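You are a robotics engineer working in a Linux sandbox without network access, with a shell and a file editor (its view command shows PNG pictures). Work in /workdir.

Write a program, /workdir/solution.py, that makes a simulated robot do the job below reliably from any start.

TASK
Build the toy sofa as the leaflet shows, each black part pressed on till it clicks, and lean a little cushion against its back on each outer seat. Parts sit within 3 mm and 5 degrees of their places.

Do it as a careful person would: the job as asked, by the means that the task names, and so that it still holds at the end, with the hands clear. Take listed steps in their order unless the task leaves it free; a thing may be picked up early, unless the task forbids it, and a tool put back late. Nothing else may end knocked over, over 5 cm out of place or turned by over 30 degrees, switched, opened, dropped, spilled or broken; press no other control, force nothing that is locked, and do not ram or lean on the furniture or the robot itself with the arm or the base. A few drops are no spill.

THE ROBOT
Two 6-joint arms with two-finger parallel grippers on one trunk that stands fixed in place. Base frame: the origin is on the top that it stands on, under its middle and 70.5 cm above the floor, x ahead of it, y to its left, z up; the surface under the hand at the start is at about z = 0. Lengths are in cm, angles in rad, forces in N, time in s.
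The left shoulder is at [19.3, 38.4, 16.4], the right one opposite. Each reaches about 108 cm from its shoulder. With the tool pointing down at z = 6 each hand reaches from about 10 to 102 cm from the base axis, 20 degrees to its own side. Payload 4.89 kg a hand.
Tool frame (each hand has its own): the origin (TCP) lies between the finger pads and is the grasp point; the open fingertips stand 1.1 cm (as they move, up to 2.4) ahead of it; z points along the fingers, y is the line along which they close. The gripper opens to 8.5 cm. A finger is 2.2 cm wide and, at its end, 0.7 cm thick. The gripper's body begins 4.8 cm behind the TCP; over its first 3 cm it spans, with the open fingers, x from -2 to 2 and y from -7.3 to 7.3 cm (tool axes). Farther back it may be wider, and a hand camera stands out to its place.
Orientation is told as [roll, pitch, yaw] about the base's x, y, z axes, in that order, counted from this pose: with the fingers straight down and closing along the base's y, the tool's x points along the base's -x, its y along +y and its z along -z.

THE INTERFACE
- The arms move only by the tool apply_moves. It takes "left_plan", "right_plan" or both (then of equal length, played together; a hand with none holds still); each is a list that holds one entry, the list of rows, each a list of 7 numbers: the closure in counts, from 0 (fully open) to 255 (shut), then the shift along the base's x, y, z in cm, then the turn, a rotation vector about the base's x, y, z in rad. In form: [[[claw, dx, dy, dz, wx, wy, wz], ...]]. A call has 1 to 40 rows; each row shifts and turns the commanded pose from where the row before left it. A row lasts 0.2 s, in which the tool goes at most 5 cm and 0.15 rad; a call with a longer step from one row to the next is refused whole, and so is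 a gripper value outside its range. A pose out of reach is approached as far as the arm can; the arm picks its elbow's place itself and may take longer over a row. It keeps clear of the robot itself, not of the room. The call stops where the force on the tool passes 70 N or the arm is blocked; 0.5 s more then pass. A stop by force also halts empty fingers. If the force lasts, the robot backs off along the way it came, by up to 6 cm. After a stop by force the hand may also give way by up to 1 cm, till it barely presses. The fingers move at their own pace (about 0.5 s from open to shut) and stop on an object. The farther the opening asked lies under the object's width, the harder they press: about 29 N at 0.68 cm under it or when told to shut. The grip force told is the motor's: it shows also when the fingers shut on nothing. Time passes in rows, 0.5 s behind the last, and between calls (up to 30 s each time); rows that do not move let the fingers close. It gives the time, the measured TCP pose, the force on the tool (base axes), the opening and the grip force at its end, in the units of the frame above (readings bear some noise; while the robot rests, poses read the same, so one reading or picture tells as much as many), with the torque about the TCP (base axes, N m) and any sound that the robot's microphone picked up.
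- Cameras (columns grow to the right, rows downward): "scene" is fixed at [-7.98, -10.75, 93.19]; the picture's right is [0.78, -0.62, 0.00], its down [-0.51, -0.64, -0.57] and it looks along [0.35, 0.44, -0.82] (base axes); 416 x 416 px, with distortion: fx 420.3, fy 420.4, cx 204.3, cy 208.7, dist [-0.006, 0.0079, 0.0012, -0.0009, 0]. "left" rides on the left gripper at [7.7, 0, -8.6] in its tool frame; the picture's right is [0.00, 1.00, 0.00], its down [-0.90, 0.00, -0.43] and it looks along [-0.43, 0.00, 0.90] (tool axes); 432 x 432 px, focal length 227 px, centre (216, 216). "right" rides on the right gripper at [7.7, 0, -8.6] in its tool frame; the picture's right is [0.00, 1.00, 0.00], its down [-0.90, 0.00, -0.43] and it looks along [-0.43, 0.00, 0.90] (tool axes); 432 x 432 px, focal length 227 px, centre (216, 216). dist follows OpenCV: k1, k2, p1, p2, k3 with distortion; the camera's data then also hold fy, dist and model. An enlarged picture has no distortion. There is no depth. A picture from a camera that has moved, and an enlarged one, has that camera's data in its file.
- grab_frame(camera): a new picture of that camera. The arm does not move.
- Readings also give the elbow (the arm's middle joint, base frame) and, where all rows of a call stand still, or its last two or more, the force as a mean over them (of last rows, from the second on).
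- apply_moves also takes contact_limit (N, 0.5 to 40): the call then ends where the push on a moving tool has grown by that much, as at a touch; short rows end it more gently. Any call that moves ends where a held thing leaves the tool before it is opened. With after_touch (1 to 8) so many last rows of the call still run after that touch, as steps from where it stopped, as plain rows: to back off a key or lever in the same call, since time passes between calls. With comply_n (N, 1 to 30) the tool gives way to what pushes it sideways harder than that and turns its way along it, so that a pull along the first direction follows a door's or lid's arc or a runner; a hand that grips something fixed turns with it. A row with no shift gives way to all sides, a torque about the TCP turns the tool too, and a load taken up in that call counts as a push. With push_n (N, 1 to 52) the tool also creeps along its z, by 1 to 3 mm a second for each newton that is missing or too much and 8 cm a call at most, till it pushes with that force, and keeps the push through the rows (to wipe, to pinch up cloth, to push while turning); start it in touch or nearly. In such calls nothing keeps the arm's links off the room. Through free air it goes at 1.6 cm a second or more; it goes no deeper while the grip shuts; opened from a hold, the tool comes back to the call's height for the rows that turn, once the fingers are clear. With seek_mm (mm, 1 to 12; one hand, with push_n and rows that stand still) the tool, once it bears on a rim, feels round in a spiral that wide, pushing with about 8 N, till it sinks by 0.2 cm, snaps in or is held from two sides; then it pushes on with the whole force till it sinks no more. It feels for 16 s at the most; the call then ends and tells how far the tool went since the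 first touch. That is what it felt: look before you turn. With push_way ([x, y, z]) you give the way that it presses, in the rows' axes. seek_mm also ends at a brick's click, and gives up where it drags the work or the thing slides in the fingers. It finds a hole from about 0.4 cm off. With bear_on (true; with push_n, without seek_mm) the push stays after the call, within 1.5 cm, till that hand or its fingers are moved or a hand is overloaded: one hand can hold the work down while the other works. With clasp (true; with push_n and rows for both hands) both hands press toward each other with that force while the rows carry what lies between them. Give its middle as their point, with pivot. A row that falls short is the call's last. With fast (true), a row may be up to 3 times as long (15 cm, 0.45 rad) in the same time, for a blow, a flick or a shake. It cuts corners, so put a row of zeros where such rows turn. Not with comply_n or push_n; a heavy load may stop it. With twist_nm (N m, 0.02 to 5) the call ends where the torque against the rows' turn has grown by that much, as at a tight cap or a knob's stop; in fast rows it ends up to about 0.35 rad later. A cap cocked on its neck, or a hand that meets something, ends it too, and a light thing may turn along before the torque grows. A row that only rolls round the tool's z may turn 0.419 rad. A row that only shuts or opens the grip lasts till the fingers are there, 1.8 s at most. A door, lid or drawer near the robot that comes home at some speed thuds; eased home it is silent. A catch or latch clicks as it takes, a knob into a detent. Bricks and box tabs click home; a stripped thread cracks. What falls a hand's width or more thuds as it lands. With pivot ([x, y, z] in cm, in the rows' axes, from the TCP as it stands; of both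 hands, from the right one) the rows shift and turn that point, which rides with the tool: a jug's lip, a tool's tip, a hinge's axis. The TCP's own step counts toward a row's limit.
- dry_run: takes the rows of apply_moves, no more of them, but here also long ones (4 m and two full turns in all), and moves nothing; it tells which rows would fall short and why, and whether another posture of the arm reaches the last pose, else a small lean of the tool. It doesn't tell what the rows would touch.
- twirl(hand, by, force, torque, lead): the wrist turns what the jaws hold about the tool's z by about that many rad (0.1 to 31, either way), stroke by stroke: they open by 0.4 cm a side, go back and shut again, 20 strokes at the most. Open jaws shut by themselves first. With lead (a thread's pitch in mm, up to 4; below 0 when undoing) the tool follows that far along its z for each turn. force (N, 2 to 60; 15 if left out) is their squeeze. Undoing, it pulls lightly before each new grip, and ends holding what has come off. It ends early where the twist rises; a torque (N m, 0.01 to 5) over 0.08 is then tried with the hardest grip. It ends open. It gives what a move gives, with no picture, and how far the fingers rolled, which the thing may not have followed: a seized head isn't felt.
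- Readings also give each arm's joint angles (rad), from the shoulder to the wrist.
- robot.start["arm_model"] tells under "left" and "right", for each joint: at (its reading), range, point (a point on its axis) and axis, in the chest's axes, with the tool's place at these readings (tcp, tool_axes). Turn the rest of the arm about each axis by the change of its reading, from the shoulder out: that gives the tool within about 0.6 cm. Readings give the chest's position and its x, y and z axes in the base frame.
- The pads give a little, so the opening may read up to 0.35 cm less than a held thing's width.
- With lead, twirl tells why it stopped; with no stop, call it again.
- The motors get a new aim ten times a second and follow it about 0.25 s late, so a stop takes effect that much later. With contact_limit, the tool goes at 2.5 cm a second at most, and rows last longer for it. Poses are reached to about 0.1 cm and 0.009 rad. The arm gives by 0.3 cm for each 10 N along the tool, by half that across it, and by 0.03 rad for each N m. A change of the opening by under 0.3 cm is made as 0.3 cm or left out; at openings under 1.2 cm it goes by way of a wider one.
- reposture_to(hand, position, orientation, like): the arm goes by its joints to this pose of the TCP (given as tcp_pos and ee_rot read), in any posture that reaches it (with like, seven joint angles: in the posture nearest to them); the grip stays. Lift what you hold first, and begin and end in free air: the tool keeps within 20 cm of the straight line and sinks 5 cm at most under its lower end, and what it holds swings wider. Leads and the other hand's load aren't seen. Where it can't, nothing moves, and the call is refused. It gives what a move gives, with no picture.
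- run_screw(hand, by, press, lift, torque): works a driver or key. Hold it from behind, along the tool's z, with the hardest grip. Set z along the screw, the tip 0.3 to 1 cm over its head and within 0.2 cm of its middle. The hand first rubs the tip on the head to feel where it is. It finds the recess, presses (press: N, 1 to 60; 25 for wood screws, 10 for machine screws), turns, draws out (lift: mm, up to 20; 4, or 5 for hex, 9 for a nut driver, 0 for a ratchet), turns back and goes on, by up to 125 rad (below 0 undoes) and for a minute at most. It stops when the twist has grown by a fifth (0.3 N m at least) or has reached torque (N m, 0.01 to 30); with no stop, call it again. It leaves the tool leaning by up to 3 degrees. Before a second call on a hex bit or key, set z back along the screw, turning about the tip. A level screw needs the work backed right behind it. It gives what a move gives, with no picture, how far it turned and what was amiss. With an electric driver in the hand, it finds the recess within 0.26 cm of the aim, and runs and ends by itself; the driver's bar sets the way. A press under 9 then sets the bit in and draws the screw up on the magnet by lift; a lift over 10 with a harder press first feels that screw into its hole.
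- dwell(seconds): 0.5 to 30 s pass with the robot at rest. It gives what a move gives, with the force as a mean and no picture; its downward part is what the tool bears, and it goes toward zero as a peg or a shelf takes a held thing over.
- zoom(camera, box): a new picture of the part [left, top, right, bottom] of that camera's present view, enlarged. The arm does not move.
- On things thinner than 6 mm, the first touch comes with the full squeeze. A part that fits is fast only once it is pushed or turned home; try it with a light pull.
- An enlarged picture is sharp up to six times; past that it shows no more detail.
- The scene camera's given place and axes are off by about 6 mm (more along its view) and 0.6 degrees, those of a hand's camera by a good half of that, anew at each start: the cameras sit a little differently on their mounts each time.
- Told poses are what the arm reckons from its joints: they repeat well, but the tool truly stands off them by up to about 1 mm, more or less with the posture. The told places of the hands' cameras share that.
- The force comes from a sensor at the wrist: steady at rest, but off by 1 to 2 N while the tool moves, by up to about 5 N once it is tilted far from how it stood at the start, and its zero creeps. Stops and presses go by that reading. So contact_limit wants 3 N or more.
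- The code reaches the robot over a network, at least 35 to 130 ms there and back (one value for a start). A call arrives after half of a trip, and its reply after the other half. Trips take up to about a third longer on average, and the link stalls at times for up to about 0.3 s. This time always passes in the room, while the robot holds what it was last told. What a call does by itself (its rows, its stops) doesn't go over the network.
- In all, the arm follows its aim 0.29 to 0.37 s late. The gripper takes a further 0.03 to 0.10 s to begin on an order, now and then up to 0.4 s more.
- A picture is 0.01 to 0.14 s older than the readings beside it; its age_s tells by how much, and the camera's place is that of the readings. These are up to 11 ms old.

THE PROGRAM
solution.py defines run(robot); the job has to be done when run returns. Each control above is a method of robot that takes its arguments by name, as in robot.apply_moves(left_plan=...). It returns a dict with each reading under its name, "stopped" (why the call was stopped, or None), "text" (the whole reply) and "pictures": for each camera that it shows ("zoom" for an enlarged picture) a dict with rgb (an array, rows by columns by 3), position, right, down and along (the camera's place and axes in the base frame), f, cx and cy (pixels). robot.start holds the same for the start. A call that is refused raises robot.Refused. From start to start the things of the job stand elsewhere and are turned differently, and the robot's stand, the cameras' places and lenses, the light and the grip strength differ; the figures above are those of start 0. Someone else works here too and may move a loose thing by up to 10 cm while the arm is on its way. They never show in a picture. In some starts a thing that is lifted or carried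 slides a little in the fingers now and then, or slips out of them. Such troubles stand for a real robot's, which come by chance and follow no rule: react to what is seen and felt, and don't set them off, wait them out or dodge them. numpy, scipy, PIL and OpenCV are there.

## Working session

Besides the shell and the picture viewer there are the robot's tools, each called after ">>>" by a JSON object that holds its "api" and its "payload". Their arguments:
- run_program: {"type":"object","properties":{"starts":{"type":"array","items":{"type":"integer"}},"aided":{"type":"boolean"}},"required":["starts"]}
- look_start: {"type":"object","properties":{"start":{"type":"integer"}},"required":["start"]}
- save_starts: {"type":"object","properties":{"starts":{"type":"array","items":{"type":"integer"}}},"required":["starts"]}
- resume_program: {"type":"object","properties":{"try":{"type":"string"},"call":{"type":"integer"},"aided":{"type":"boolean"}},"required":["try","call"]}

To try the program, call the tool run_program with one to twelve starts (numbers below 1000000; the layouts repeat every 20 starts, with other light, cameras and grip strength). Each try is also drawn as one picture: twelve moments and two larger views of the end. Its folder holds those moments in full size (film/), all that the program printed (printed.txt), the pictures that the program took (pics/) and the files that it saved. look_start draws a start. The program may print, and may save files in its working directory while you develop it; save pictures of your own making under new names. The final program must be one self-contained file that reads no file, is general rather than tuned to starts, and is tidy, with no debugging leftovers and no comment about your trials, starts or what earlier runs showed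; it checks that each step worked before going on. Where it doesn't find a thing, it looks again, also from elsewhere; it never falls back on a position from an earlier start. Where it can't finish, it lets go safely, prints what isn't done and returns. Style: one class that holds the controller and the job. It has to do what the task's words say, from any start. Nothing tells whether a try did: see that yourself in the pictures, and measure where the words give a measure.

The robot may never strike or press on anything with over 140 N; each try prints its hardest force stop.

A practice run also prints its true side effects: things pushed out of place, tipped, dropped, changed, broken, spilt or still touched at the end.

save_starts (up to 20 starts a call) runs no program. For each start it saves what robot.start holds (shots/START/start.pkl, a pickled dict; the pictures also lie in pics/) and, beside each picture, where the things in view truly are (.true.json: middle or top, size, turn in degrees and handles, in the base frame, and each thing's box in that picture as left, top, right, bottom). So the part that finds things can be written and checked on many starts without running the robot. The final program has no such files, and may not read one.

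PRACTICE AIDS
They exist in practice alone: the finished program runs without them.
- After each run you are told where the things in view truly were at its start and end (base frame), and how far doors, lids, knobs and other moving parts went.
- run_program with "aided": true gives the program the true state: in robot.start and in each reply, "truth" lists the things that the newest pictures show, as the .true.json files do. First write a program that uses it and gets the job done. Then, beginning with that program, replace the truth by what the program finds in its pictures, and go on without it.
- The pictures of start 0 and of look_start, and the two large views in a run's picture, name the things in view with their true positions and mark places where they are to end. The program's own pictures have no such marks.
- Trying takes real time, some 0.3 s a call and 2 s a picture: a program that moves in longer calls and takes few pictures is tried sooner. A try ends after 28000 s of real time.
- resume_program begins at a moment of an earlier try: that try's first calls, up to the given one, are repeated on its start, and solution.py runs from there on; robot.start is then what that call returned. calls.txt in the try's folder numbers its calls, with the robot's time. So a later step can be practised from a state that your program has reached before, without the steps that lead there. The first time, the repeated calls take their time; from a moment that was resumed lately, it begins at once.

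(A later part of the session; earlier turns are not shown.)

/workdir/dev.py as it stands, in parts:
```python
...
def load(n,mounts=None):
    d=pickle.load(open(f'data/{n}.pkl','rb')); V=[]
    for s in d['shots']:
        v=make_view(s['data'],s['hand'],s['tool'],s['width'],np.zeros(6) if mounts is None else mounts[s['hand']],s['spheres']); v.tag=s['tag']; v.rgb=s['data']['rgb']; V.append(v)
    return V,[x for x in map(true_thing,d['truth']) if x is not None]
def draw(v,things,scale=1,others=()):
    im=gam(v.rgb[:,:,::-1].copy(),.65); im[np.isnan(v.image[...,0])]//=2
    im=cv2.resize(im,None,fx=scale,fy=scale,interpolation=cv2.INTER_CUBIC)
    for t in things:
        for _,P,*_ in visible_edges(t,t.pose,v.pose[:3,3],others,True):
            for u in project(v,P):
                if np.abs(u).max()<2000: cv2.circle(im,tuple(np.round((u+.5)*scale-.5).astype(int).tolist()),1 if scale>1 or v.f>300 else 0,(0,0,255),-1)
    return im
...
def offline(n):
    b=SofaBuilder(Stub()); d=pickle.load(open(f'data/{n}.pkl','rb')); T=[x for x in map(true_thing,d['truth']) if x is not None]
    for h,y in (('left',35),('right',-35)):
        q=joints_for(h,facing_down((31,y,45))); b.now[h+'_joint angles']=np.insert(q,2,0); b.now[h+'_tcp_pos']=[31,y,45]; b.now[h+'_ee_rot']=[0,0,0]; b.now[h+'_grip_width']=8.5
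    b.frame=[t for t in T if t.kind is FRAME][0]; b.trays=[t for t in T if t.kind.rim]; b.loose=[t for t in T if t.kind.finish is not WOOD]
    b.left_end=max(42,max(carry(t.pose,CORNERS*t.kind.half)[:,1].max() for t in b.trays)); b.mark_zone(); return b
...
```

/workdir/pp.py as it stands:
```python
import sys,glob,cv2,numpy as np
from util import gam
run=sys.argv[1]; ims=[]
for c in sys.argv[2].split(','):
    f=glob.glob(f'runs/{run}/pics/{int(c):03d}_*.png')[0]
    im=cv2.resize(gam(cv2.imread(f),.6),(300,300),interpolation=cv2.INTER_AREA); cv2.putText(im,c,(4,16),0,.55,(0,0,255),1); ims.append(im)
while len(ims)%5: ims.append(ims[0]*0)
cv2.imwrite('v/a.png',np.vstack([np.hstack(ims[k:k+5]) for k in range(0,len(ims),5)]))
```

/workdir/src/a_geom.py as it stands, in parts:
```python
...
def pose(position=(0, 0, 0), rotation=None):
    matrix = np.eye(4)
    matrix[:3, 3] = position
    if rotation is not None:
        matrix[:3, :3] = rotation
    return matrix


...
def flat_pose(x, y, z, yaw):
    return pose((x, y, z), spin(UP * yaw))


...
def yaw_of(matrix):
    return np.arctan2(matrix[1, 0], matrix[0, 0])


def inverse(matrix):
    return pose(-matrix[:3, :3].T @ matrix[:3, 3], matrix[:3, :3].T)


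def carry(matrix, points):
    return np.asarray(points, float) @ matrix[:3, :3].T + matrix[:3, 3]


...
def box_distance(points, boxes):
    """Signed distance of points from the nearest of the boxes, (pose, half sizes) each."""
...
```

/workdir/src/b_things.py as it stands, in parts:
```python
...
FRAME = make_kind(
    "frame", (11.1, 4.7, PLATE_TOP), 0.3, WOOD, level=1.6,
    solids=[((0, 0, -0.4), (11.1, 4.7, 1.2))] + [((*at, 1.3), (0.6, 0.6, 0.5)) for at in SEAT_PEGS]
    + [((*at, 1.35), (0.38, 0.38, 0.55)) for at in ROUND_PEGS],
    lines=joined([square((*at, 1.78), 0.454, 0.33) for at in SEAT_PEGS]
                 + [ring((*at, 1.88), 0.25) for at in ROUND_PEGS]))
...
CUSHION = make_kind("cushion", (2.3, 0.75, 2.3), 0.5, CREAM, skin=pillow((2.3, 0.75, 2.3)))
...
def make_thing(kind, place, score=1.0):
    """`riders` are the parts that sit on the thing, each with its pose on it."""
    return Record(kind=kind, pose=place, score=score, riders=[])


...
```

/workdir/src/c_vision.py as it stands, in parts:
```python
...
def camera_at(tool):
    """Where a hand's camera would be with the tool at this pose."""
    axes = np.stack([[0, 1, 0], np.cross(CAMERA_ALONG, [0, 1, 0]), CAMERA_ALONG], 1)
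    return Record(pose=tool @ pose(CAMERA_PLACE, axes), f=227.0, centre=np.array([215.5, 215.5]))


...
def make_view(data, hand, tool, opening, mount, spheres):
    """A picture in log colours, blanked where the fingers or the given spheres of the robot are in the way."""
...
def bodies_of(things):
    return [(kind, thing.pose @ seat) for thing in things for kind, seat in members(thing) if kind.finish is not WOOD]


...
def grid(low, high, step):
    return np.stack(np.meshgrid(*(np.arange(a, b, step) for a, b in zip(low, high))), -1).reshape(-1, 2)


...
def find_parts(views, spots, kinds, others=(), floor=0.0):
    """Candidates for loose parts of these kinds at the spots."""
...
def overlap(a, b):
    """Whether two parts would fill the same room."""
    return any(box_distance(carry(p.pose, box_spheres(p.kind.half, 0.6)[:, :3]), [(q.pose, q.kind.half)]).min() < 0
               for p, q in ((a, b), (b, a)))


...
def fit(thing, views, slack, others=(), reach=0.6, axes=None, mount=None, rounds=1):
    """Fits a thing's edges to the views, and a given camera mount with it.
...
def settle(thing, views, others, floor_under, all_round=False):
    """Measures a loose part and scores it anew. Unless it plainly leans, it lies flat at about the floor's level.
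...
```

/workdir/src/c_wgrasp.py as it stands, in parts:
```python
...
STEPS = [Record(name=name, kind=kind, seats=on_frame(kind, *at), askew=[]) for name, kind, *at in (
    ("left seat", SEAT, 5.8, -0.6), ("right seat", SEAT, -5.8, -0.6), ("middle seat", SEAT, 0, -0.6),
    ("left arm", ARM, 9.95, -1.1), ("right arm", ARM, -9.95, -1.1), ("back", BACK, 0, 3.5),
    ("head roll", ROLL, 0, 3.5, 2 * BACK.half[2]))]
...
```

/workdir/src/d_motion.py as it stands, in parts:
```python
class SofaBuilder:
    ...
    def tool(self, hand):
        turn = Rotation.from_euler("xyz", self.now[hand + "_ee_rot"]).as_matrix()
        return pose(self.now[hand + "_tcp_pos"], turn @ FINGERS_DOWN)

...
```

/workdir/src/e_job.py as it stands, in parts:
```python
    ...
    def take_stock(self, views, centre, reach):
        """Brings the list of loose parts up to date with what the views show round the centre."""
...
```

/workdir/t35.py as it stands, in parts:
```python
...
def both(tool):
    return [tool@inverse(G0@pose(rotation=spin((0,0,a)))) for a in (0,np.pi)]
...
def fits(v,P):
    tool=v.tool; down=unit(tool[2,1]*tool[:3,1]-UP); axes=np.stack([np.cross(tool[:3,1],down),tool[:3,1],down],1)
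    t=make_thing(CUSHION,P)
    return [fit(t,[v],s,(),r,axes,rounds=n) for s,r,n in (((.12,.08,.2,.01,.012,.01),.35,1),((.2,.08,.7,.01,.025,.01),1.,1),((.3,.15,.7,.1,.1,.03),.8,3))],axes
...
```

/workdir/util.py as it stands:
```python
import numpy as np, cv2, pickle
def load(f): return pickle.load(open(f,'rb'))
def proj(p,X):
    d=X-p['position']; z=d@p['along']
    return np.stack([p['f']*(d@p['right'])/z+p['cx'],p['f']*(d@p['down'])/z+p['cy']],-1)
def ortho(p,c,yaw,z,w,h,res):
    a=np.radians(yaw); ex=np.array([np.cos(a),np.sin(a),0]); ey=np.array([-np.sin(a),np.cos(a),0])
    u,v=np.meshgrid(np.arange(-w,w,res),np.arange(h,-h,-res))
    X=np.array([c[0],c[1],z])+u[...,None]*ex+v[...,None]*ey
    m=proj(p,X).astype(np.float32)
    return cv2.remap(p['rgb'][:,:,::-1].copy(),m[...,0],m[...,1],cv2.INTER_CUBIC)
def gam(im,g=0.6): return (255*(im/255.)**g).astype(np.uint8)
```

View /workdir/v/a.png

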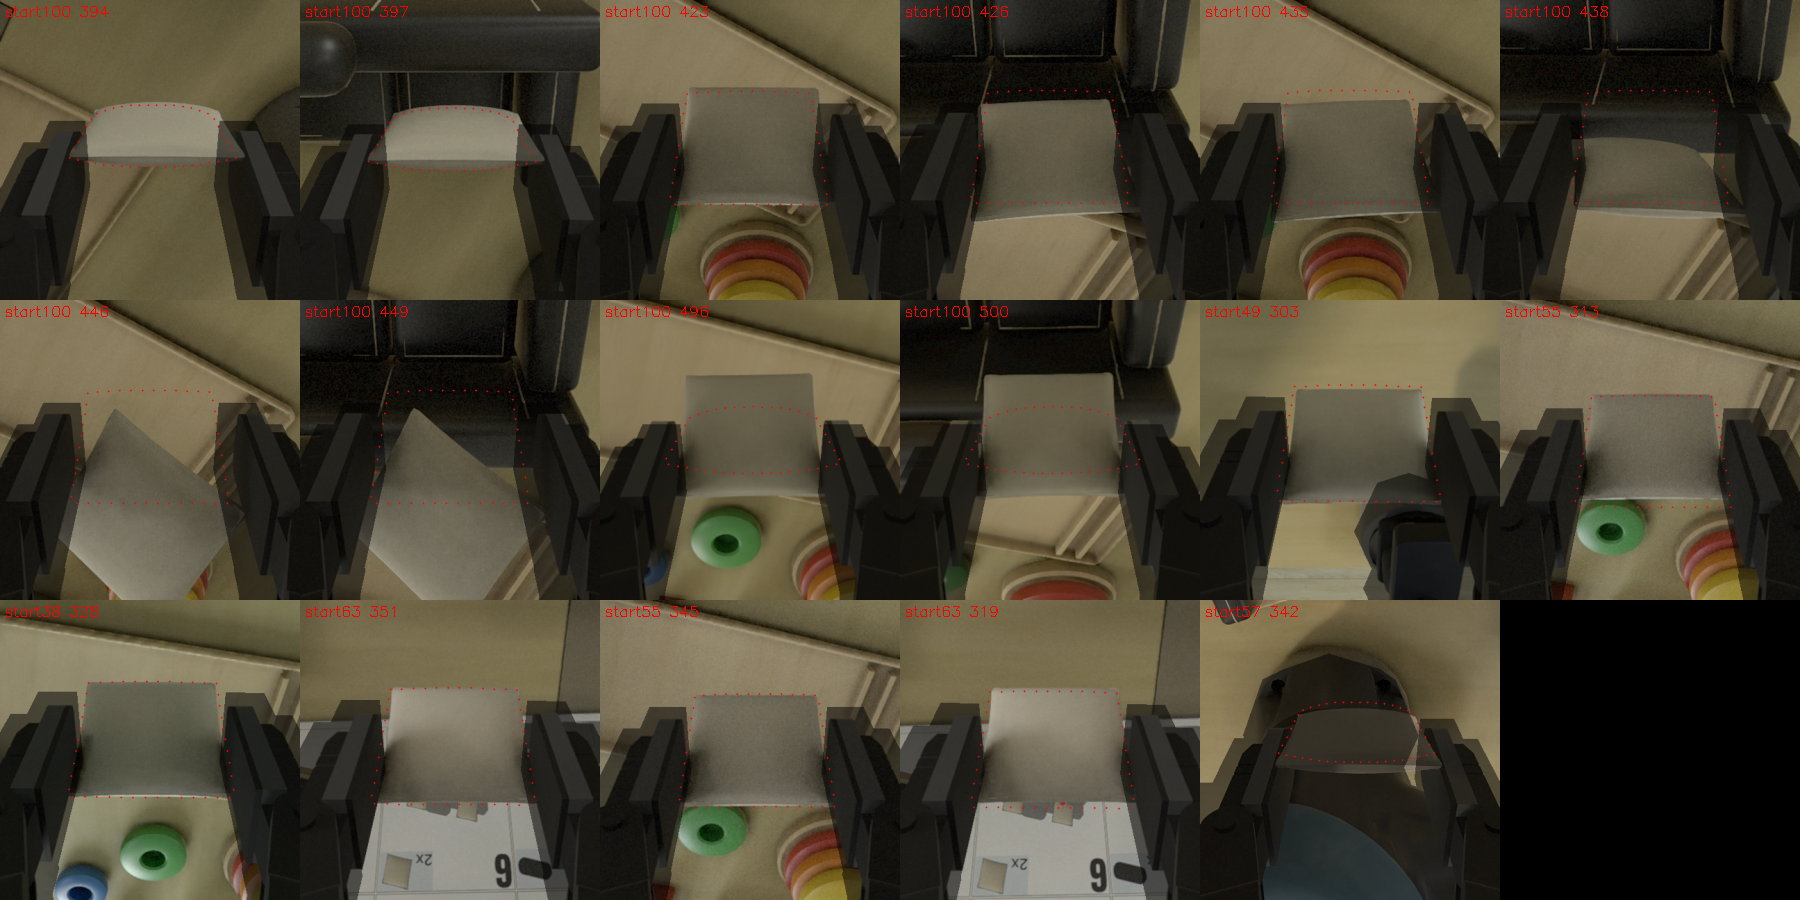

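```bash
cd /workdir && sed -n 408,462p runs/037_start100/calls.txt | cut -c1-220; python3 pp.py 037_start100 412,415,422,423,426,427,434,435,438,439,445,446,449,450,455
```

```text
408 615.1 s zoom
409 615.3 s zoom
410 616.4 s apply_moves
411 618.9 s apply_moves
412 619.1 s dry_run
413 621.8 s apply_moves
414 621.9 s zoom
415 622.8 s dry_run
416 628.3 s apply_moves
417 628.5 s dry_run
418 632.6 s apply_moves
419 632.7 s zoom
420 633.1 s dry_run
421 637.8 s apply_moves
422 637.8 s zoom
423 638.0 s dry_run
424 644.5 s apply_moves
425 644.6 s zoom
426 650.6 s dry_run
427 654.5 s apply_moves
428 654.6 s zoom
429 656.1 s apply_moves
430 658.7 s apply_moves
431 660.2 s apply_moves
432 662.1 s apply_moves
433 662.3 s dry_run
434 668.4 s apply_moves
435 668.5 s zoom
436 670.0 s apply_moves
437 673.0 s apply_moves
438 674.5 s apply_moves
439 676.5 s apply_moves
440 676.8 s dry_run
441 678.6 s apply_moves
442 678.7 s zoom
443 682.4 s dry_run
444 689.3 s apply_moves
445 689.4 s zoom
446 690.9 s apply_moves
447 693.6 s apply_moves
448 695.0 s apply_moves
449 696.9 s apply_moves
450 697.3 s dry_run
451 702.3 s apply_moves
452 702.4 s zoom
453 702.6 s zoom
454 702.8 s dry_run
455 704.9 s apply_moves
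456 704.9 s zoom
457 705.0 s zoom
458 706.6 s apply_moves
459 709.5 s apply_moves
460 711.0 s apply_moves
461 713.0 s apply_moves
462 713.2 s dry_run
```

View /workdir/v/a.png

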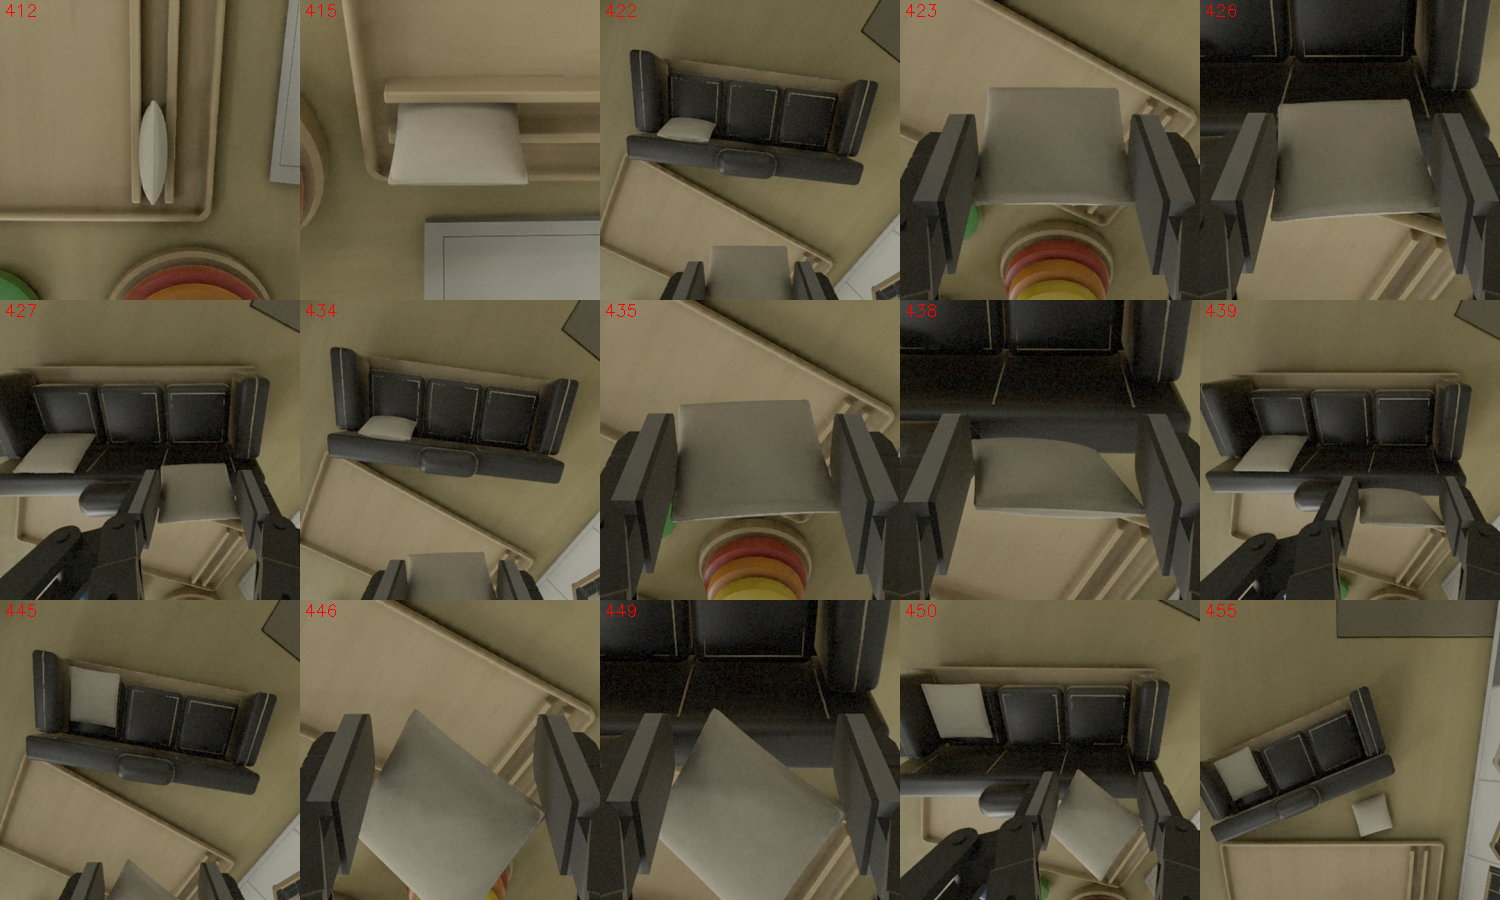

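```bash
cd /workdir && cp -r src src_bak7 && cat src/a_geom.py | sed -n 1,245p
```

```text
"""Builds the toy sofa with two arms and their hand cameras. Lengths are in cm, angles in rad."""
import collections
import contextlib
import functools
import itertools
from types import SimpleNamespace as Record

import cv2
import numpy as np
from scipy.spatial.transform import Rotation

# ---------------------------------------------------------------- poses

HANDS = ("right", "left")
UP = np.array([0.0, 0.0, 1.0])
FINGERS_DOWN = np.diag([-1.0, 1.0, -1.0])
MIRROR = np.diag([1.0, -1.0, 1.0, 1.0])


def pose(position=(0, 0, 0), rotation=None):
    matrix = np.eye(4)
    matrix[:3, 3] = position
    if rotation is not None:
        matrix[:3, :3] = rotation
    return matrix


def spin(vector):
    return cv2.Rodrigues(np.asarray(vector, float))[0]


def spin_of(rotation):
    return Rotation.from_matrix(rotation).as_rotvec()


def flat_pose(x, y, z, yaw):
    return pose((x, y, z), spin(UP * yaw))


def facing_down(position, yaw=0.0, pitch=0.0):
    """A tool pose with the fingers down."""
    return pose(position, spin(UP * yaw) @ spin((0, pitch, 0)) @ FINGERS_DOWN)


def yaw_of(matrix):
    return np.arctan2(matrix[1, 0], matrix[0, 0])


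def inverse(matrix):
    return pose(-matrix[:3, :3].T @ matrix[:3, 3], matrix[:3, :3].T)


def carry(matrix, points):
    return np.asarray(points, float) @ matrix[:3, :3].T + matrix[:3, 3]


def shifted(matrix, shift):
    return pose(matrix[:3, 3] + shift, matrix[:3, :3])


def backed(tool, by):
    """A tool pose drawn back along its fingers."""
    return shifted(tool, -by * tool[:3, 2])


def unit(vector):
    return vector / (np.linalg.norm(vector, axis=-1, keepdims=True) + 1e-12)


def apart(a, b):
    """Distance and angle between two poses."""
    cosine = (np.trace(a[:3, :3].T @ b[:3, :3]) - 1) / 2
    return np.linalg.norm(a[:3, 3] - b[:3, 3]), np.arccos(np.clip(cosine, -1, 1))


def line(a, b, step=4.5, turn=0.13):
    """The poses on the straight way from a to b, without a."""
    shift, twist = b[:3, 3] - a[:3, 3], spin_of(b[:3, :3] @ a[:3, :3].T)
    count = int(max(1, np.ceil(np.linalg.norm(shift) / step), np.ceil(np.linalg.norm(twist) / turn)))
    return [pose(a[:3, 3] + shift * k / count, spin(twist * k / count) @ a[:3, :3]) for k in range(1, count + 1)]


def box_distance(points, boxes):
    """Signed distance of points from the nearest of the boxes, (pose, half sizes) each."""
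    columns = np.ascontiguousarray(np.reshape(points, (-1, 3)).T)
    nearest = np.full(columns.shape[1], np.inf)
    for place, half in boxes:
        beyond = np.abs(place[:3, :3].T @ (columns - place[:3, 3:])) - half[:, None]
        nearest = np.minimum(nearest, np.sqrt((np.maximum(beyond, 0) ** 2).sum(0)) + np.minimum(beyond.max(0), 0))
    return nearest.reshape(points.shape[:-1])


def tilt_of(tools):
    """The angle between the fingers and straight down."""
    return np.arccos(np.clip(-tools[..., 2, 2], -1, 1))


CORNERS = np.array(list(itertools.product((-1.0, 1.0), repeat=3)))

# ---------------------------------------------------------------- the robot's body

# The right arm's measures; the left arm is its mirror image.
SHOULDER = np.array([6.0, -42.0, 16.4])
UPPER_ARM, FOREARM, SIDE_STEP, WRIST_STEP, TOOL_LENGTH = 42.5, 39.2, 13.4, 10.0, 24.2
JOINT_LOW = np.array([-2.9, -1.55, 0.25, -1.05, 0.35, -2.98])
JOINT_HIGH = np.array([2.9, 1.85, 2.82, 4.6, 2.79, 2.98])
CAMERA_PLACE = np.array([7.7, 0.0, -8.6])
CAMERA_ALONG = np.array([-0.4305, 0.0, 0.9026])
FULL_OPENING = 8.5
MAST = np.array([[0, 0, 3, 5.2], [0, 0, 9, 4.5], [6, 0, 13.5, 3.6], [0, 0, 14, 4], [-6, 0, 13.5, 3.6]]
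                + [[-0.33 * k, 0, 15 + k, 3.2] for k in range(4, 70, 4)])


def other_hand(hand):
    return HANDS[hand == "right"]


def shoulder_of(hand):
    return SHOULDER * [1, 1 if hand == "right" else -1, 1]


def all_joints(hand, tools):
    """Joint angles (N, 6) for tool poses with the elbow up; NaN where they are out of reach."""
    tools = np.reshape(tools, (-1, 4, 4))
    if hand == "left":
        tools = MIRROR @ tools @ MIRROR
    (xx, xy, xz), (zx, zy, zz) = tools[:, :3, 0].T, tools[:, :3, 2].T
    dx, dy, dz = (tools[:, :3, 3] - TOOL_LENGTH * tools[:, :3, 2] - SHOULDER).T
    radius = np.hypot(dx, dy)
    pan = np.arctan2(dy, dx) - np.arcsin(SIDE_STEP / np.maximum(radius, SIDE_STEP))
    c, s = np.cos(pan), np.sin(pan)
    z_out, z_side, x_out, x_side = zx * c + zy * s, zy * c - zx * s, xx * c + xy * s, xy * c - xx * s
    pitch = np.arctan2(-z_out, -zz)
    cp, sp = np.cos(pitch), np.sin(pitch)
    out, high = dx * c + dy * s - WRIST_STEP * cp, dz + WRIST_STEP * sp
    cosine = np.clip((out ** 2 + high ** 2 - UPPER_ARM ** 2 - FOREARM ** 2) / (2 * UPPER_ARM * FOREARM), -1, 1)
    elbow = np.arccos(cosine)
    lift = np.arctan2(out, high) - np.arctan2(FOREARM * np.sin(elbow), UPPER_ARM + FOREARM * cosine)
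    side = np.arccos(np.clip(z_side, -1, 1))
    roll = np.arctan2(x_side * np.sin(side) + z_side * (x_out * sp + xz * cp), xz * sp - x_out * cp)
    angles = np.stack([pan, lift, elbow, lift + elbow - pitch, side, roll], 1)
    reached = (radius > SIDE_STEP + 2.5) & ((angles > JOINT_LOW) & (angles < JOINT_HIGH)).all(1)
    return np.where(reached[:, None], angles, np.nan)


def joints_for(hand, tool):
    angles = all_joints(hand, tool)[0]
    return None if np.isnan(angles[0]) else angles


def arm_shape(hand, angles):
    """Tool poses (N, 4, 4) and the arm's covering spheres (N, M, 4) for rows of joint angles."""
    pan, lift, elbow, wrist, side, roll = np.atleast_2d(angles).T[:, :, None]
    out = np.hstack([np.cos(pan), np.sin(pan), 0 * pan])
    left = np.hstack([-np.sin(pan), np.cos(pan), 0 * pan])
    pitch = lift + elbow - wrist
    link = np.cos(pitch) * out - np.sin(pitch) * UP
    z = np.cos(side) * left - np.sin(side) * (np.sin(pitch) * out + np.cos(pitch) * UP)
    x = -np.cos(roll) * link - np.sin(roll) * np.cross(z, link)
    top = SHOULDER + 0 * out
    bend = top + UPPER_ARM * (np.sin(lift) * out + np.cos(lift) * UP)
    end = bend + FOREARM * (np.sin(lift + elbow) * out + np.cos(lift + elbow) * UP)
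    centre = end + SIDE_STEP * left + WRIST_STEP * link
    tools = np.tile(np.eye(4), (len(out), 1, 1))
    tools[:, :3] = np.stack([x, np.cross(z, x), z, centre + TOOL_LENGTH * z], -1)
    balls = [(top - 13 * UP, 7.6), (top - 6 * UP, 6.2), (top + UP, 6.3), (top + 7 * left, 6.1), (top + 15 * left, 6.6)]
    balls += [(top + 13.8 * left + (bend - top) * k / 7, 6.2 if k in (1, 7) else 5.2) for k in range(1, 8)]
    balls += [(bend + 7 * left, 6.0), (bend + left, 6.0)]
    balls += [(bend + 0.7 * left + (end - bend) * k / 7, 4.6) for k in range(1, 7)]
    balls += [(end + k * left, 4.5) for k in (-1, 6.5, SIDE_STEP)]
    balls += [(centre - k * link, 4.5) for k in (11.5, 5)] + [(centre + k * z, 4.5) for k in (-1.5, 4, 9)]
    spheres = np.stack([np.hstack([place, np.full((len(out), 1), radius)]) for place, radius in balls], 1)
    if hand == "left":
        return MIRROR @ tools @ MIRROR, spheres * [1, -1, 1, 1]
    return tools, spheres


def stations(hand, start, end):
    """Rows of joint angles that a way from start to end might pass, the plainest first."""
    def beside(angles, shifts):
        rows = all_joints(hand, [shifted(arm_shape(hand, angles)[0][0], shift) for shift in shifts])
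        return list(rows[np.abs(rows - angles).max(1) < 2])

    rows, chance = [(start + end) / 2], np.random.default_rng(0)
    for by in (3, 7, 12, 20):
        rows += beside(start, [by * UP]) + beside(end, [by * UP])
    for (up, out), angles in itertools.product(((5, 5), (12, 12), (2, 10)), (start, end)):
        rows += beside(angles, ring(up * UP, out, 6)[0])
    for share, (lift, elbow) in itertools.product((0.0, 0.5, 1.0), ((0.1, 1.5), (-0.3, 1.9))):
        pan, roll = (start + (end - start) * share)[[0, 5]]
        rows.append([pan, lift, elbow, lift + elbow, np.pi / 2, roll])
    scattered = start + chance.random((90, 1)) * (end - start) + chance.normal(0, 0.35, (90, 6))
    return np.vstack([rows, scattered.clip(JOINT_LOW + 0.1, JOINT_HIGH - 0.1)])


def swing(hand, start, end):
    """Rows of joint angles from start to end, two for each row of a move."""
    tools = arm_shape(hand, np.linspace(start, end, 9))[0]
    shift, turn = np.max([apart(a, b) for a, b in zip(tools, tools[1:])], 0) * 8
    count = 1 + int(max(shift / 3.8, turn / 0.13, np.abs(end - start).max() / 0.16))
    return np.linspace(start, end, 2 * count + 1)


TRUNK_SPHERES, WRIST_SPHERES = 12, 20   # the spheres up to the elbow, and from the wrist on
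BULK = np.r_[[0] * 3, [2.1] * 11, [3.0] * 6, 3.8, [2.2] * 6, 1.2][:, None]   # what an arm needs beyond each sphere


def tip_reach(opening):
    """How far the fingertips stand ahead of the TCP."""
    return 1.1 + 5.715 * (np.sqrt(1 - (opening / 11.43 - 0.11) ** 2) - 0.774)


def hand_spheres(opening):
    """Covering spheres of the gripper and its camera in the tool's frame."""
    y, tip = opening / 2, tip_reach(opening)
    pads = [[x, s * (y + 0.38), tip - z, 0.38] for s in (-1, 1) for z in (0.38, 1.4, 2.6) for x in (-0.72, 0, 0.72)]
    links = [(y + 0.8, tip - 1.4, 0.65), (y + 0.8, tip - 2.6, 0.65), (y + 0.9, tip - 4.4, 1.4), (y + 1.1, -5.6, 2.0),
             (3.6, -8.0, 2.3), *np.linspace((y + 2.4, tip - 5.3, 1.25), (5.9, -6.6 - y / 2, 1.3), 3)]
    links = [[0, s * side, z, radius] for s in (-1, 1) for side, z, radius in links]
    body = [[0, 0, -8.8, 4.0], [0, 0, -12, 4.2], [7.9, 0, -9.8, 2.9], [5, 0, -11.5, 2.2], [-3.9, 0, -9.6, 2.6],
            [-3.9, 0, -11.4, 2.6]]
    return np.array(pads + links + body)


def box_spheres(half, radius=0.9):
    """Spheres that fill a box."""
    axes = [np.linspace(radius - h, h - radius, max(2, int(2 * h / 1.3))) for h in half]
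    return np.array([[x, y, z, radius] for x in axes[0] for y in axes[1] for z in axes[2]])


def moved_spheres(tools, spheres):
    tools = np.reshape(tools, (-1, 4, 4))
    centres = spheres[:, :3] @ tools[:, :3, :3].transpose(0, 2, 1) + tools[:, None, :3, 3]
    return np.concatenate([centres, np.broadcast_to(spheres[:, 3:], centres.shape[:2] + (1,))], -1)


def box_gap(spheres, boxes):
    """Least gap between spheres and the table or the boxes, for each pose of a path."""
    return (np.minimum(box_distance(spheres[..., :3], boxes), spheres[..., 2]) - spheres[..., 3]).min(-1)


def sphere_gap(a, b):
    """Least gap between two sets of spheres, for each pose of a path."""
    a, b = a[..., :, None, :], b[..., None, :, :]
    return (np.linalg.norm(a[..., :3] - b[..., :3], axis=-1) - a[..., 3] - b[..., 3]).min((-1, -2))
```

```bash
cd /workdir && sed -n 524,560p runs/037_start100/calls.txt | tr '\n' ';'; wc -l runs/037_start100/calls.txt; python3 pp.py 037_start100 508,511,514,517,520,523,528,534,539,542,545,551,554,559,564
```

```text
524 823.5 s dry_run;525 827.6 s apply_moves;526 827.6 s zoom;527 828.6 s dry_run;528 830.9 s apply_moves;529 831.0 s zoom;530 831.5 s dry_run;531 833.8 s apply_moves;532 833.9 s zoom;533 834.8 s dry_run;534 838.7 s apply_moves;535 838.8 s zoom;536 839.5 s dry_run;537 845.6 s apply_moves;538 846.3 s dry_run;539 853.5 s apply_moves;540 853.6 s zoom;541 856.5 s dry_run;542 856.6 s dry_run;543 856.8 s dry_run;544 856.9 s dry_run;545 857.7 s dry_run;546 858.2 s dry_run;547 858.3 s dry_run;548 858.4 s dry_run;549 858.5 s dry_run;550 858.9 s dry_run;551 867.6 s apply_moves;552 869.9 s apply_moves;553 870.0 s zoom;554 870.3 s dry_run;555 875.7 s apply_moves;556 875.9 s dry_run;557 883.8 s apply_moves;558 883.9 s zoom;559 884.3 s dry_run;560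 887.4 s apply_moves;725 runs/037_start100/calls.txt
```

View /workdir/v/a.png

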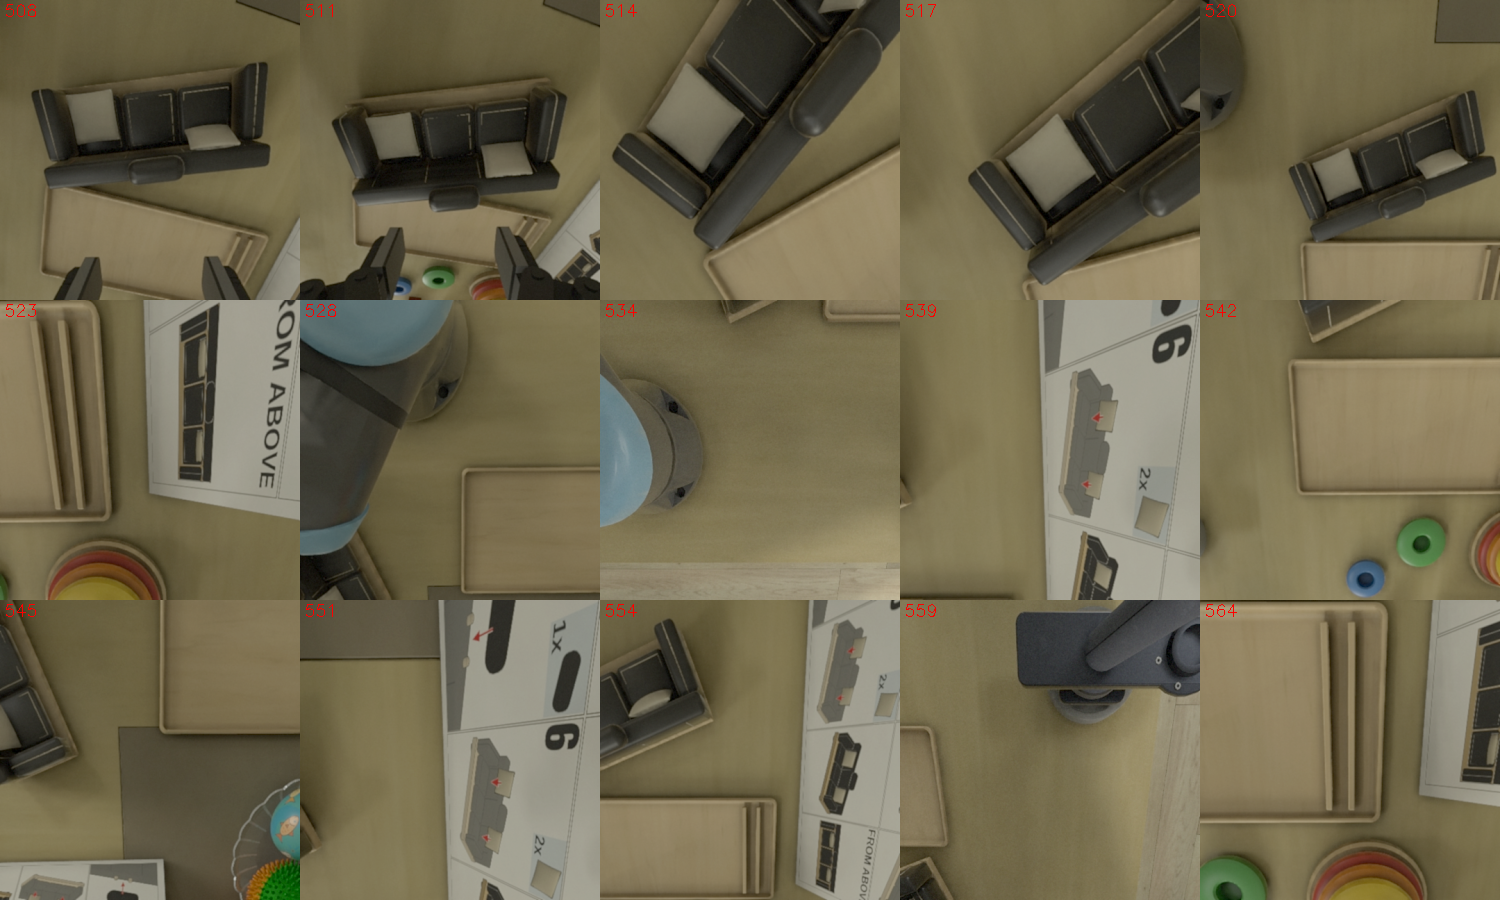

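```bash
cd /workdir && cat > t37.py <<'EOF'
exec(open('dev.py').read())
import json
def from_png(run,c,hand='right',width=8.5):
    f=glob.glob(f'runs/{run}/pics/{c:03d}_*.png')[0]; d=json.load(open(f[:-3]+'json')); d['rgb']=cv2.imread(f)[:,:,::-1]
    cam=pose(d['position'],np.stack([d['right'],d['down'],d['along']],1)); tool=cam@inverse(camera_at(np.eye(4)).pose)
    v=make_view(d,hand,tool,width,np.zeros(6),[]); v.rgb=d['rgb']; v.call=c; return v
def setup():
    b=offline(0); b.frame.pose=flat_pose(30.7,30.2,1.6,np.radians(-159)); b.loose=[]; b.trays=[]
    b.frame.riders=[(make_thing(s.kind,np.eye(4)),s.seats[0]) for s in STEPS[:7]+STEPS[8:]]
    return b
if __name__=='__main__':
    b=setup(); V=[from_png('037_start100',c) for c in (508,511,514,517,520)]
    m=np.zeros(6)
    r=fit(b.frame,V,(1,1,.02,.002,.002,.1),reach=.9,mount=m,rounds=4); print(r.share,r.pose[:3,3],np.degrees(yaw_of(r.pose)),m); b.frame.pose=flat_pose(*r.pose[:2,3],1.6,yaw_of(r.pose))
    built=bodies_of([b.frame]); ims=[]
    for v in V:
        c=carry(b.frame.pose,(5.8,0,4)); b.loose=[]; b.hunches=[]
        b.take_stock([v],c,np.array([6,6]))
        print(v.call,'loose',[(np.round(carry(inverse(b.frame.pose),t.pose[:3,3]),2),np.abs(t.pose[2,:3]).round(2),round(t.score,2)) for t in b.loose],'hunch',[(np.round(carry(inverse(b.frame.pose),t.pose[:3,3]),2),round(t.score,2)) for t in b.hunches])
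        spots=grid(c[:2]-6,c[:2]+6,.3); on=box_distance(np.c_[spots,np.full(len(spots),1.6)],[(b.frame.pose,FRAME.half)])<0
        F=find_parts([v],spots[on],[CUSHION],built,floor=3.5)
        for t in sorted(F,key=rank,reverse=True)[:3]:
            s=t.score; p=carry(inverse(b.frame.pose),t.pose[:3,3]); settle(t,[v],built,b.floor_under)
            print('    ',p,round(s,2),'->',carry(inverse(b.frame.pose),t.pose[:3,3]),np.abs(t.pose[2,:3]),round(t.score,2),'overlap',[k.name for k,pl in built if overlap(t,make_thing(k,pl))])
        ims.append(cv2.resize(draw(v,sorted(F,key=rank,reverse=True)[:1],1,built),(400,400),interpolation=cv2.INTER_AREA))
    cv2.imwrite('v/a.png',np.hstack(ims))
EOF
python3 t37.py
```

```text
0.802627413738525 [30.8  30.13  1.6 ] -159.114543334634 [-0.12  0.13 -0.73 -0.   -0.   -0.  ]
508 loose [(array([ 5.85, -1.5 ,  3.59]), array([0., 1., 0.]), 0.99)] hunch []
     [ 5.83 -1.62  2.9 ] 0.93 -> [ 5.85 -1.5   3.59] [0. 1. 0.] 0.99 overlap []
     [ 3.93 -1.53  4.45] 0.61 -> [ 4.15 -1.64  5.19] [0. 0. 1.] 0.48 overlap []
     [ 7.16 -1.48  4.45] 0.47 -> [ 6.77 -1.55  4.9 ] [0. 0. 1.] 0.52 overlap []
511 loose [(array([ 5.86, -1.51,  3.73]), array([0., 1., 0.]), 1.0)] hunch []
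     [ 6.04 -1.05  2.9 ] 0.97 -> [ 5.86 -1.51  3.73] [0. 1. 0.] 1.0 overlap []
     [ 5.37 -1.12  4.45] 0.61 -> [ 5.6  -1.45  5.06] [0. 0. 1.] 0.33 overlap []
     [ 3.69 -0.48  4.45] 0.33 -> [ 4.02 -1.1   4.92] [0. 0. 1.] 0.29 overlap []
514 loose [(array([ 5.88, -1.5 ,  3.55]), array([0., 1., 0.]), 1.0)] hunch []
     [ 5.83 -1.62  2.9 ] 0.98 -> [ 5.88 -1.5   3.55] [0. 1. 0.] 1.0 overlap []
     [ 4.32 -1.36  4.45] 0.6 -> [ 4.43 -1.47  5.06] [0. 0. 1.] 0.5 overlap []
     [ 7.37 -0.92  4.45] 0.43 -> [ 7.18 -1.46  5.21] [0. 0. 1.] 0.43 overlap []
517 loose [(array([ 5.84, -1.51,  3.64]), array([0., 1., 0.]), 1.0)] hunch []
     [ 5.83 -1.62  2.9 ] 1.0 -> [ 5.84 -1.51  3.64] [0. 1. 0.] 1.0 overlap []
     [ 4.21 -1.64  4.45] 0.6 -> [ 4.38 -1.72  5.03] [0. 0. 1.] 0.49 overlap []
     [ 7.44 -1.59  4.45] 0.43 -> [ 7.14 -1.5   5.14] [0. 0. 1.] 0.47 overlap []
520 loose [] hunch []
     [ 5.83 -1.62  2.9 ] 1.0 -> [ 5.86 -1.47  3.72] [0. 1. 0.] 1.0 overlap []
     [5.52 0.11 4.45] 0.57 -> [ 5.62 -0.07  5.08] [0. 0. 1.] 0.45 overlap []
     [ 5.57 -3.12  4.45] 0.45 -> [ 5.69 -3.06  5.1 ] [0. 0. 1.] 0.48 overlap []
```

```bash
cd /workdir && cat > t38.py <<'EOF'
exec(open('t37.py').read().split("if __name__")[0])
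b=setup(); V=[from_png('037_start100',c) for c in (508,511,514,517,520)]
m=np.zeros(6)
r=fit(b.frame,V,(1,1,.02,.002,.002,.1),reach=.9,mount=m,rounds=4); b.frame.pose=flat_pose(*r.pose[:2,3],1.6,yaw_of(r.pose))
built=bodies_of([b.frame]); I=inverse(b.frame.pose)
for v in V[2:]:
  for c in (carry(b.frame.pose,(5.8,1.2,5)),carry(b.frame.pose,(5.85,-1.5,3.6))):
    spots=grid(c[:2]-6,c[:2]+6,.3); on=box_distance(np.c_[spots,np.full(len(spots),1.6)],[(b.frame.pose,FRAME.half)])<0
    F=find_parts([v],spots,[CUSHION],built)+find_parts([v],spots[on],[CUSHION],built,floor=3.5)
    b.loose=[];b.hunches=[]; b.take_stock([v],c,np.array([6,6])); print(v.call,'loose',[(carry(I,t.pose[:3,3]),round(t.score,2)) for t in b.loose])
    for t in sorted(F,key=rank,reverse=True)[:5]:
        s=t.score; p=carry(I,t.pose[:3,3]); settle(t,[v],built,b.floor_under)
        print('    ',p,round(s,2),'->',carry(I,t.pose[:3,3]),np.abs(t.pose[2,:3]),round(t.score,2),'overlap',[k.name for k,pl in built if overlap(t,make_thing(k,pl))])
EOF
python3 t38.py
```

```text
514 loose [(array([ 5.88, -1.5 ,  3.54]), 1.0)]
     [ 5.96 -1.75  2.9 ] 0.98 -> [ 5.88 -1.5   3.54] [0. 1. 0.] 1.0 overlap []
     [ 6.26 -3.47  0.95] 0.9 -> [ 6.12 -3.17  4.98] [0. 0. 1.] 0.1 overlap []
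     [ 6.41 -2.24 -0.6 ] 0.87 -> [ 5.89 -1.84  3.64] [0. 1. 0.] 0.75 overlap []
     [ 5.93 -0.14  0.95] 0.78 -> [6.01 0.02 5.11] [0. 0. 1.] 0.44 overlap []
     [ 3.82 -0.61  0.95] 0.74 -> [ 3.98 -0.67  5.08] [0. 0. 1.] 0.23 overlap []
514 loose [(array([ 5.88, -1.5 ,  3.55]), 1.0)]
     [ 5.85 -1.5   2.9 ] 0.97 -> [ 5.88 -1.5   3.55] [0. 1. 0.] 1.0 overlap []
     [ 6.06 -0.94  0.95] 0.94 -> [ 6.03 -0.91  5.17] [0. 0. 1.] 0.13 overlap []
     [ 5.53 -2.34 -0.6 ] 0.88 -> [ 5.88 -1.84  3.63] [0. 1. 0.] 0.74 overlap []
     [ 7.17 -3.93  0.95] 0.69 -> [ 7.6  -3.74  3.73] [0. 0. 1.] 0.08 overlap ['arm']
     [ 4.34 -1.25  4.45] 0.59 -> [ 4.42 -1.46  5.  ] [0. 0. 1.] 0.5 overlap []
517 loose [(array([ 5.84, -1.51,  3.64]), 1.0)]
     [6.04 0.15 0.95] 1.0 -> [ 5.83 -0.05  5.1 ] [0. 0. 1.] 0.2 overlap []
     [ 3.61 -1.18  0.95] 1.0 -> [ 3.54 -1.03  5.17] [0. 0. 1.] 0.1 overlap []
     [ 3.61 -1.18 -0.6 ] 1.0 -> [ 3.58 -1.21  3.52] [0. 1. 0.] 0.13 overlap []
     [ 5.68 -1.64  2.9 ] 0.95 -> [ 5.84 -1.51  3.64] [0. 1. 0.] 1.0 overlap []
     [ 6.09 -3.09  0.95] 0.88 -> [ 6.03 -2.95  5.11] [0. 0. 1.] 0.43 overlap []
517 loose [(array([ 5.84, -1.51,  3.64]), 1.0)]
     [6.21 0.29 0.95] 1.0 -> [ 5.9  -0.04  5.07] [0. 0. 1.] 0.18 overlap []
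     [ 3.61 -0.64  0.95] 1.0 -> [ 3.21 -0.69  5.12] [0. 0. 1.] 0.18 overlap []
     [ 3.5  -0.92 -0.6 ] 1.0 -> [ 3.32 -0.9   3.59] [0. 1. 0.] 0.11 overlap []
     [ 5.85 -1.5   2.9 ] 1.0 -> [ 5.84 -1.51  3.64] [0. 1. 0.] 1.0 overlap []
     [ 5.98 -2.84  0.95] 0.93 -> [ 6.   -2.86  4.99] [0. 0. 1.] 0.38 overlap []
520 loose []
     [7.76 0.45 0.95] 1.0 -> [7.71 0.55 5.12] [0. 0. 1.] 0.07 overlap ['arm']
     [ 6.11 -0.52  0.95] 1.0 -> [ 5.99 -0.16  5.14] [0. 0. 1.] 0.38 overlap []
     [ 6.55 -3.58  0.95] 1.0 -> [ 6.4  -3.56  5.08] [0. 0. 1.] 0.13 overlap []
     [ 5.79 -1.36  2.9 ] 0.98 -> [ 5.86 -1.47  3.72] [0. 1. 0.] 1.0 overlap []
     [ 3.72 -0.89  0.95] 0.85 -> [ 3.56 -0.94  5.1 ] [0. 0. 1.] 0.12 overlap []
520 loose []
     [7.93 0.59 0.95] 1.0 -> [7.96 0.61 5.11] [0. 0. 1.] 0.05 overlap ['arm']
     [6.21 0.29 0.95] 1.0 -> [6.27 0.22 5.1 ] [0. 0. 1.] 0.14 overlap []
     [ 6.26 -2.94  0.95] 1.0 -> [ 6.15 -3.09  5.1 ] [0. 0. 1.] 0.26 overlap []
     [ 5.85 -1.5   2.9 ] 1.0 -> [ 5.86 -1.47  3.72] [0. 1. 0.] 1.0 overlap []
     [ 6.8  -1.54 -0.6 ] 0.93 -> [ 6.69 -1.49  3.54] [0. 1. 0.] 0.55 overlap []
```

```bash
cd /workdir && cat > t39.py <<'EOF'
import sys; sys.argv=sys.argv[:1]
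exec(open('t35.py').read().split("if __name__")[0])
import re
v=from_png('037_start100',423); P=max(both(v.tool),key=lambda P:fits(v,P)[0][1].share); g=inverse(v.tool)@P
for c in (423,426,435,438,446,449):
    v=from_png('037_start100',c); R,_=fits(v,v.tool@g); firm,slid=R[:2]
    if slid.share>max(firm.share+.15,.7): g=inverse(v.tool)@slid.pose
    print(c,round(firm.count),round(firm.share,2),round(slid.share,2),'free',round(R[2].share,2))
first,over=[],[]
for p in sorted(glob.glob('runs/02[6-9]_*/log.txt')+glob.glob('runs/03[0-5]_*/log.txt')):
    step='';L=open(p).read().splitlines()
    for i,l in enumerate(L):
        if '=====' in l: step=l.split()[-1]
        if 'in hand' in l and step=='cushion':
            c,f,s=map(float,l.split('in hand')[1].split()[:3])
            nxt=[x for x in L[i+1:i+4] if 'lowered' in x or 'in hand' in x]
            (over if nxt and 'lowered' in nxt[0] and 'check frame' in L[i+1] else first).append((max(f,s),c,p[5:-8],l.split()[0][1:],nxt[0].split('lowered')[-1][:22] if nxt else ''))
for n,v in (('away',first),('over the seat',over)):
    v=sorted(x for x in v if x[1]>20); print(n,len(v),np.percentile([x[0] for x in v],[1,5,10,50]).round(2)); [print('   ',x) for x in v[:6]]
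EOF
python3 t39.py
```

```text
423 28 0.54 0.54 free 0.81
426 29 0.1 0.69 free 1.0
435 28 0.04 0.44 free 0.85
438 29 0.0 0.32 free 0.5
446 28 0.0 0.0 free 0.0
449 28 0.0 0.0 free 0.0
away 97 [0.45 0.52 0.64 0.9 ]
    (0.42, 24.0, '026_start49', '303', '[306 547s] in hand 30.')
    (0.45, 30.0, '026_start38', '328', '[331 584s] in hand 30.')
    (0.45, 31.0, '030_start55', '313', '[316 572s] in hand 31.')
    (0.5, 30.0, '030_start55', '345', '[348 620s] in hand 30.')
    (0.5, 30.0, '032_start63', '351', '[354 646s] in hand 30.')
    (0.52, 31.0, '032_start63', '319', '[322 600s] in hand 31.')
over the seat 98 [0.78 0.82 0.87 0.97]
    (0.62, 32.0, '032_start66', '293', ' [ 0.02 -0.07  0.06] [')
    (0.78, 32.0, '026_start33', '295', ' [0.   0.02 0.15] [0.4')
    (0.79, 28.0, '028_start57', '345', ' [0.02 0.   0.09] [-1.')
    (0.8, 30.0, '028_start45', '310', ' [0.   0.   0.18] [-0.')
    (0.8, 31.0, '030_start58', '337', ' [0.05 0.02 0.18] [0.5')
    (0.82, 33.0, '026_start39', '331', ' [ 0.01 -0.03  0.06] [')
```

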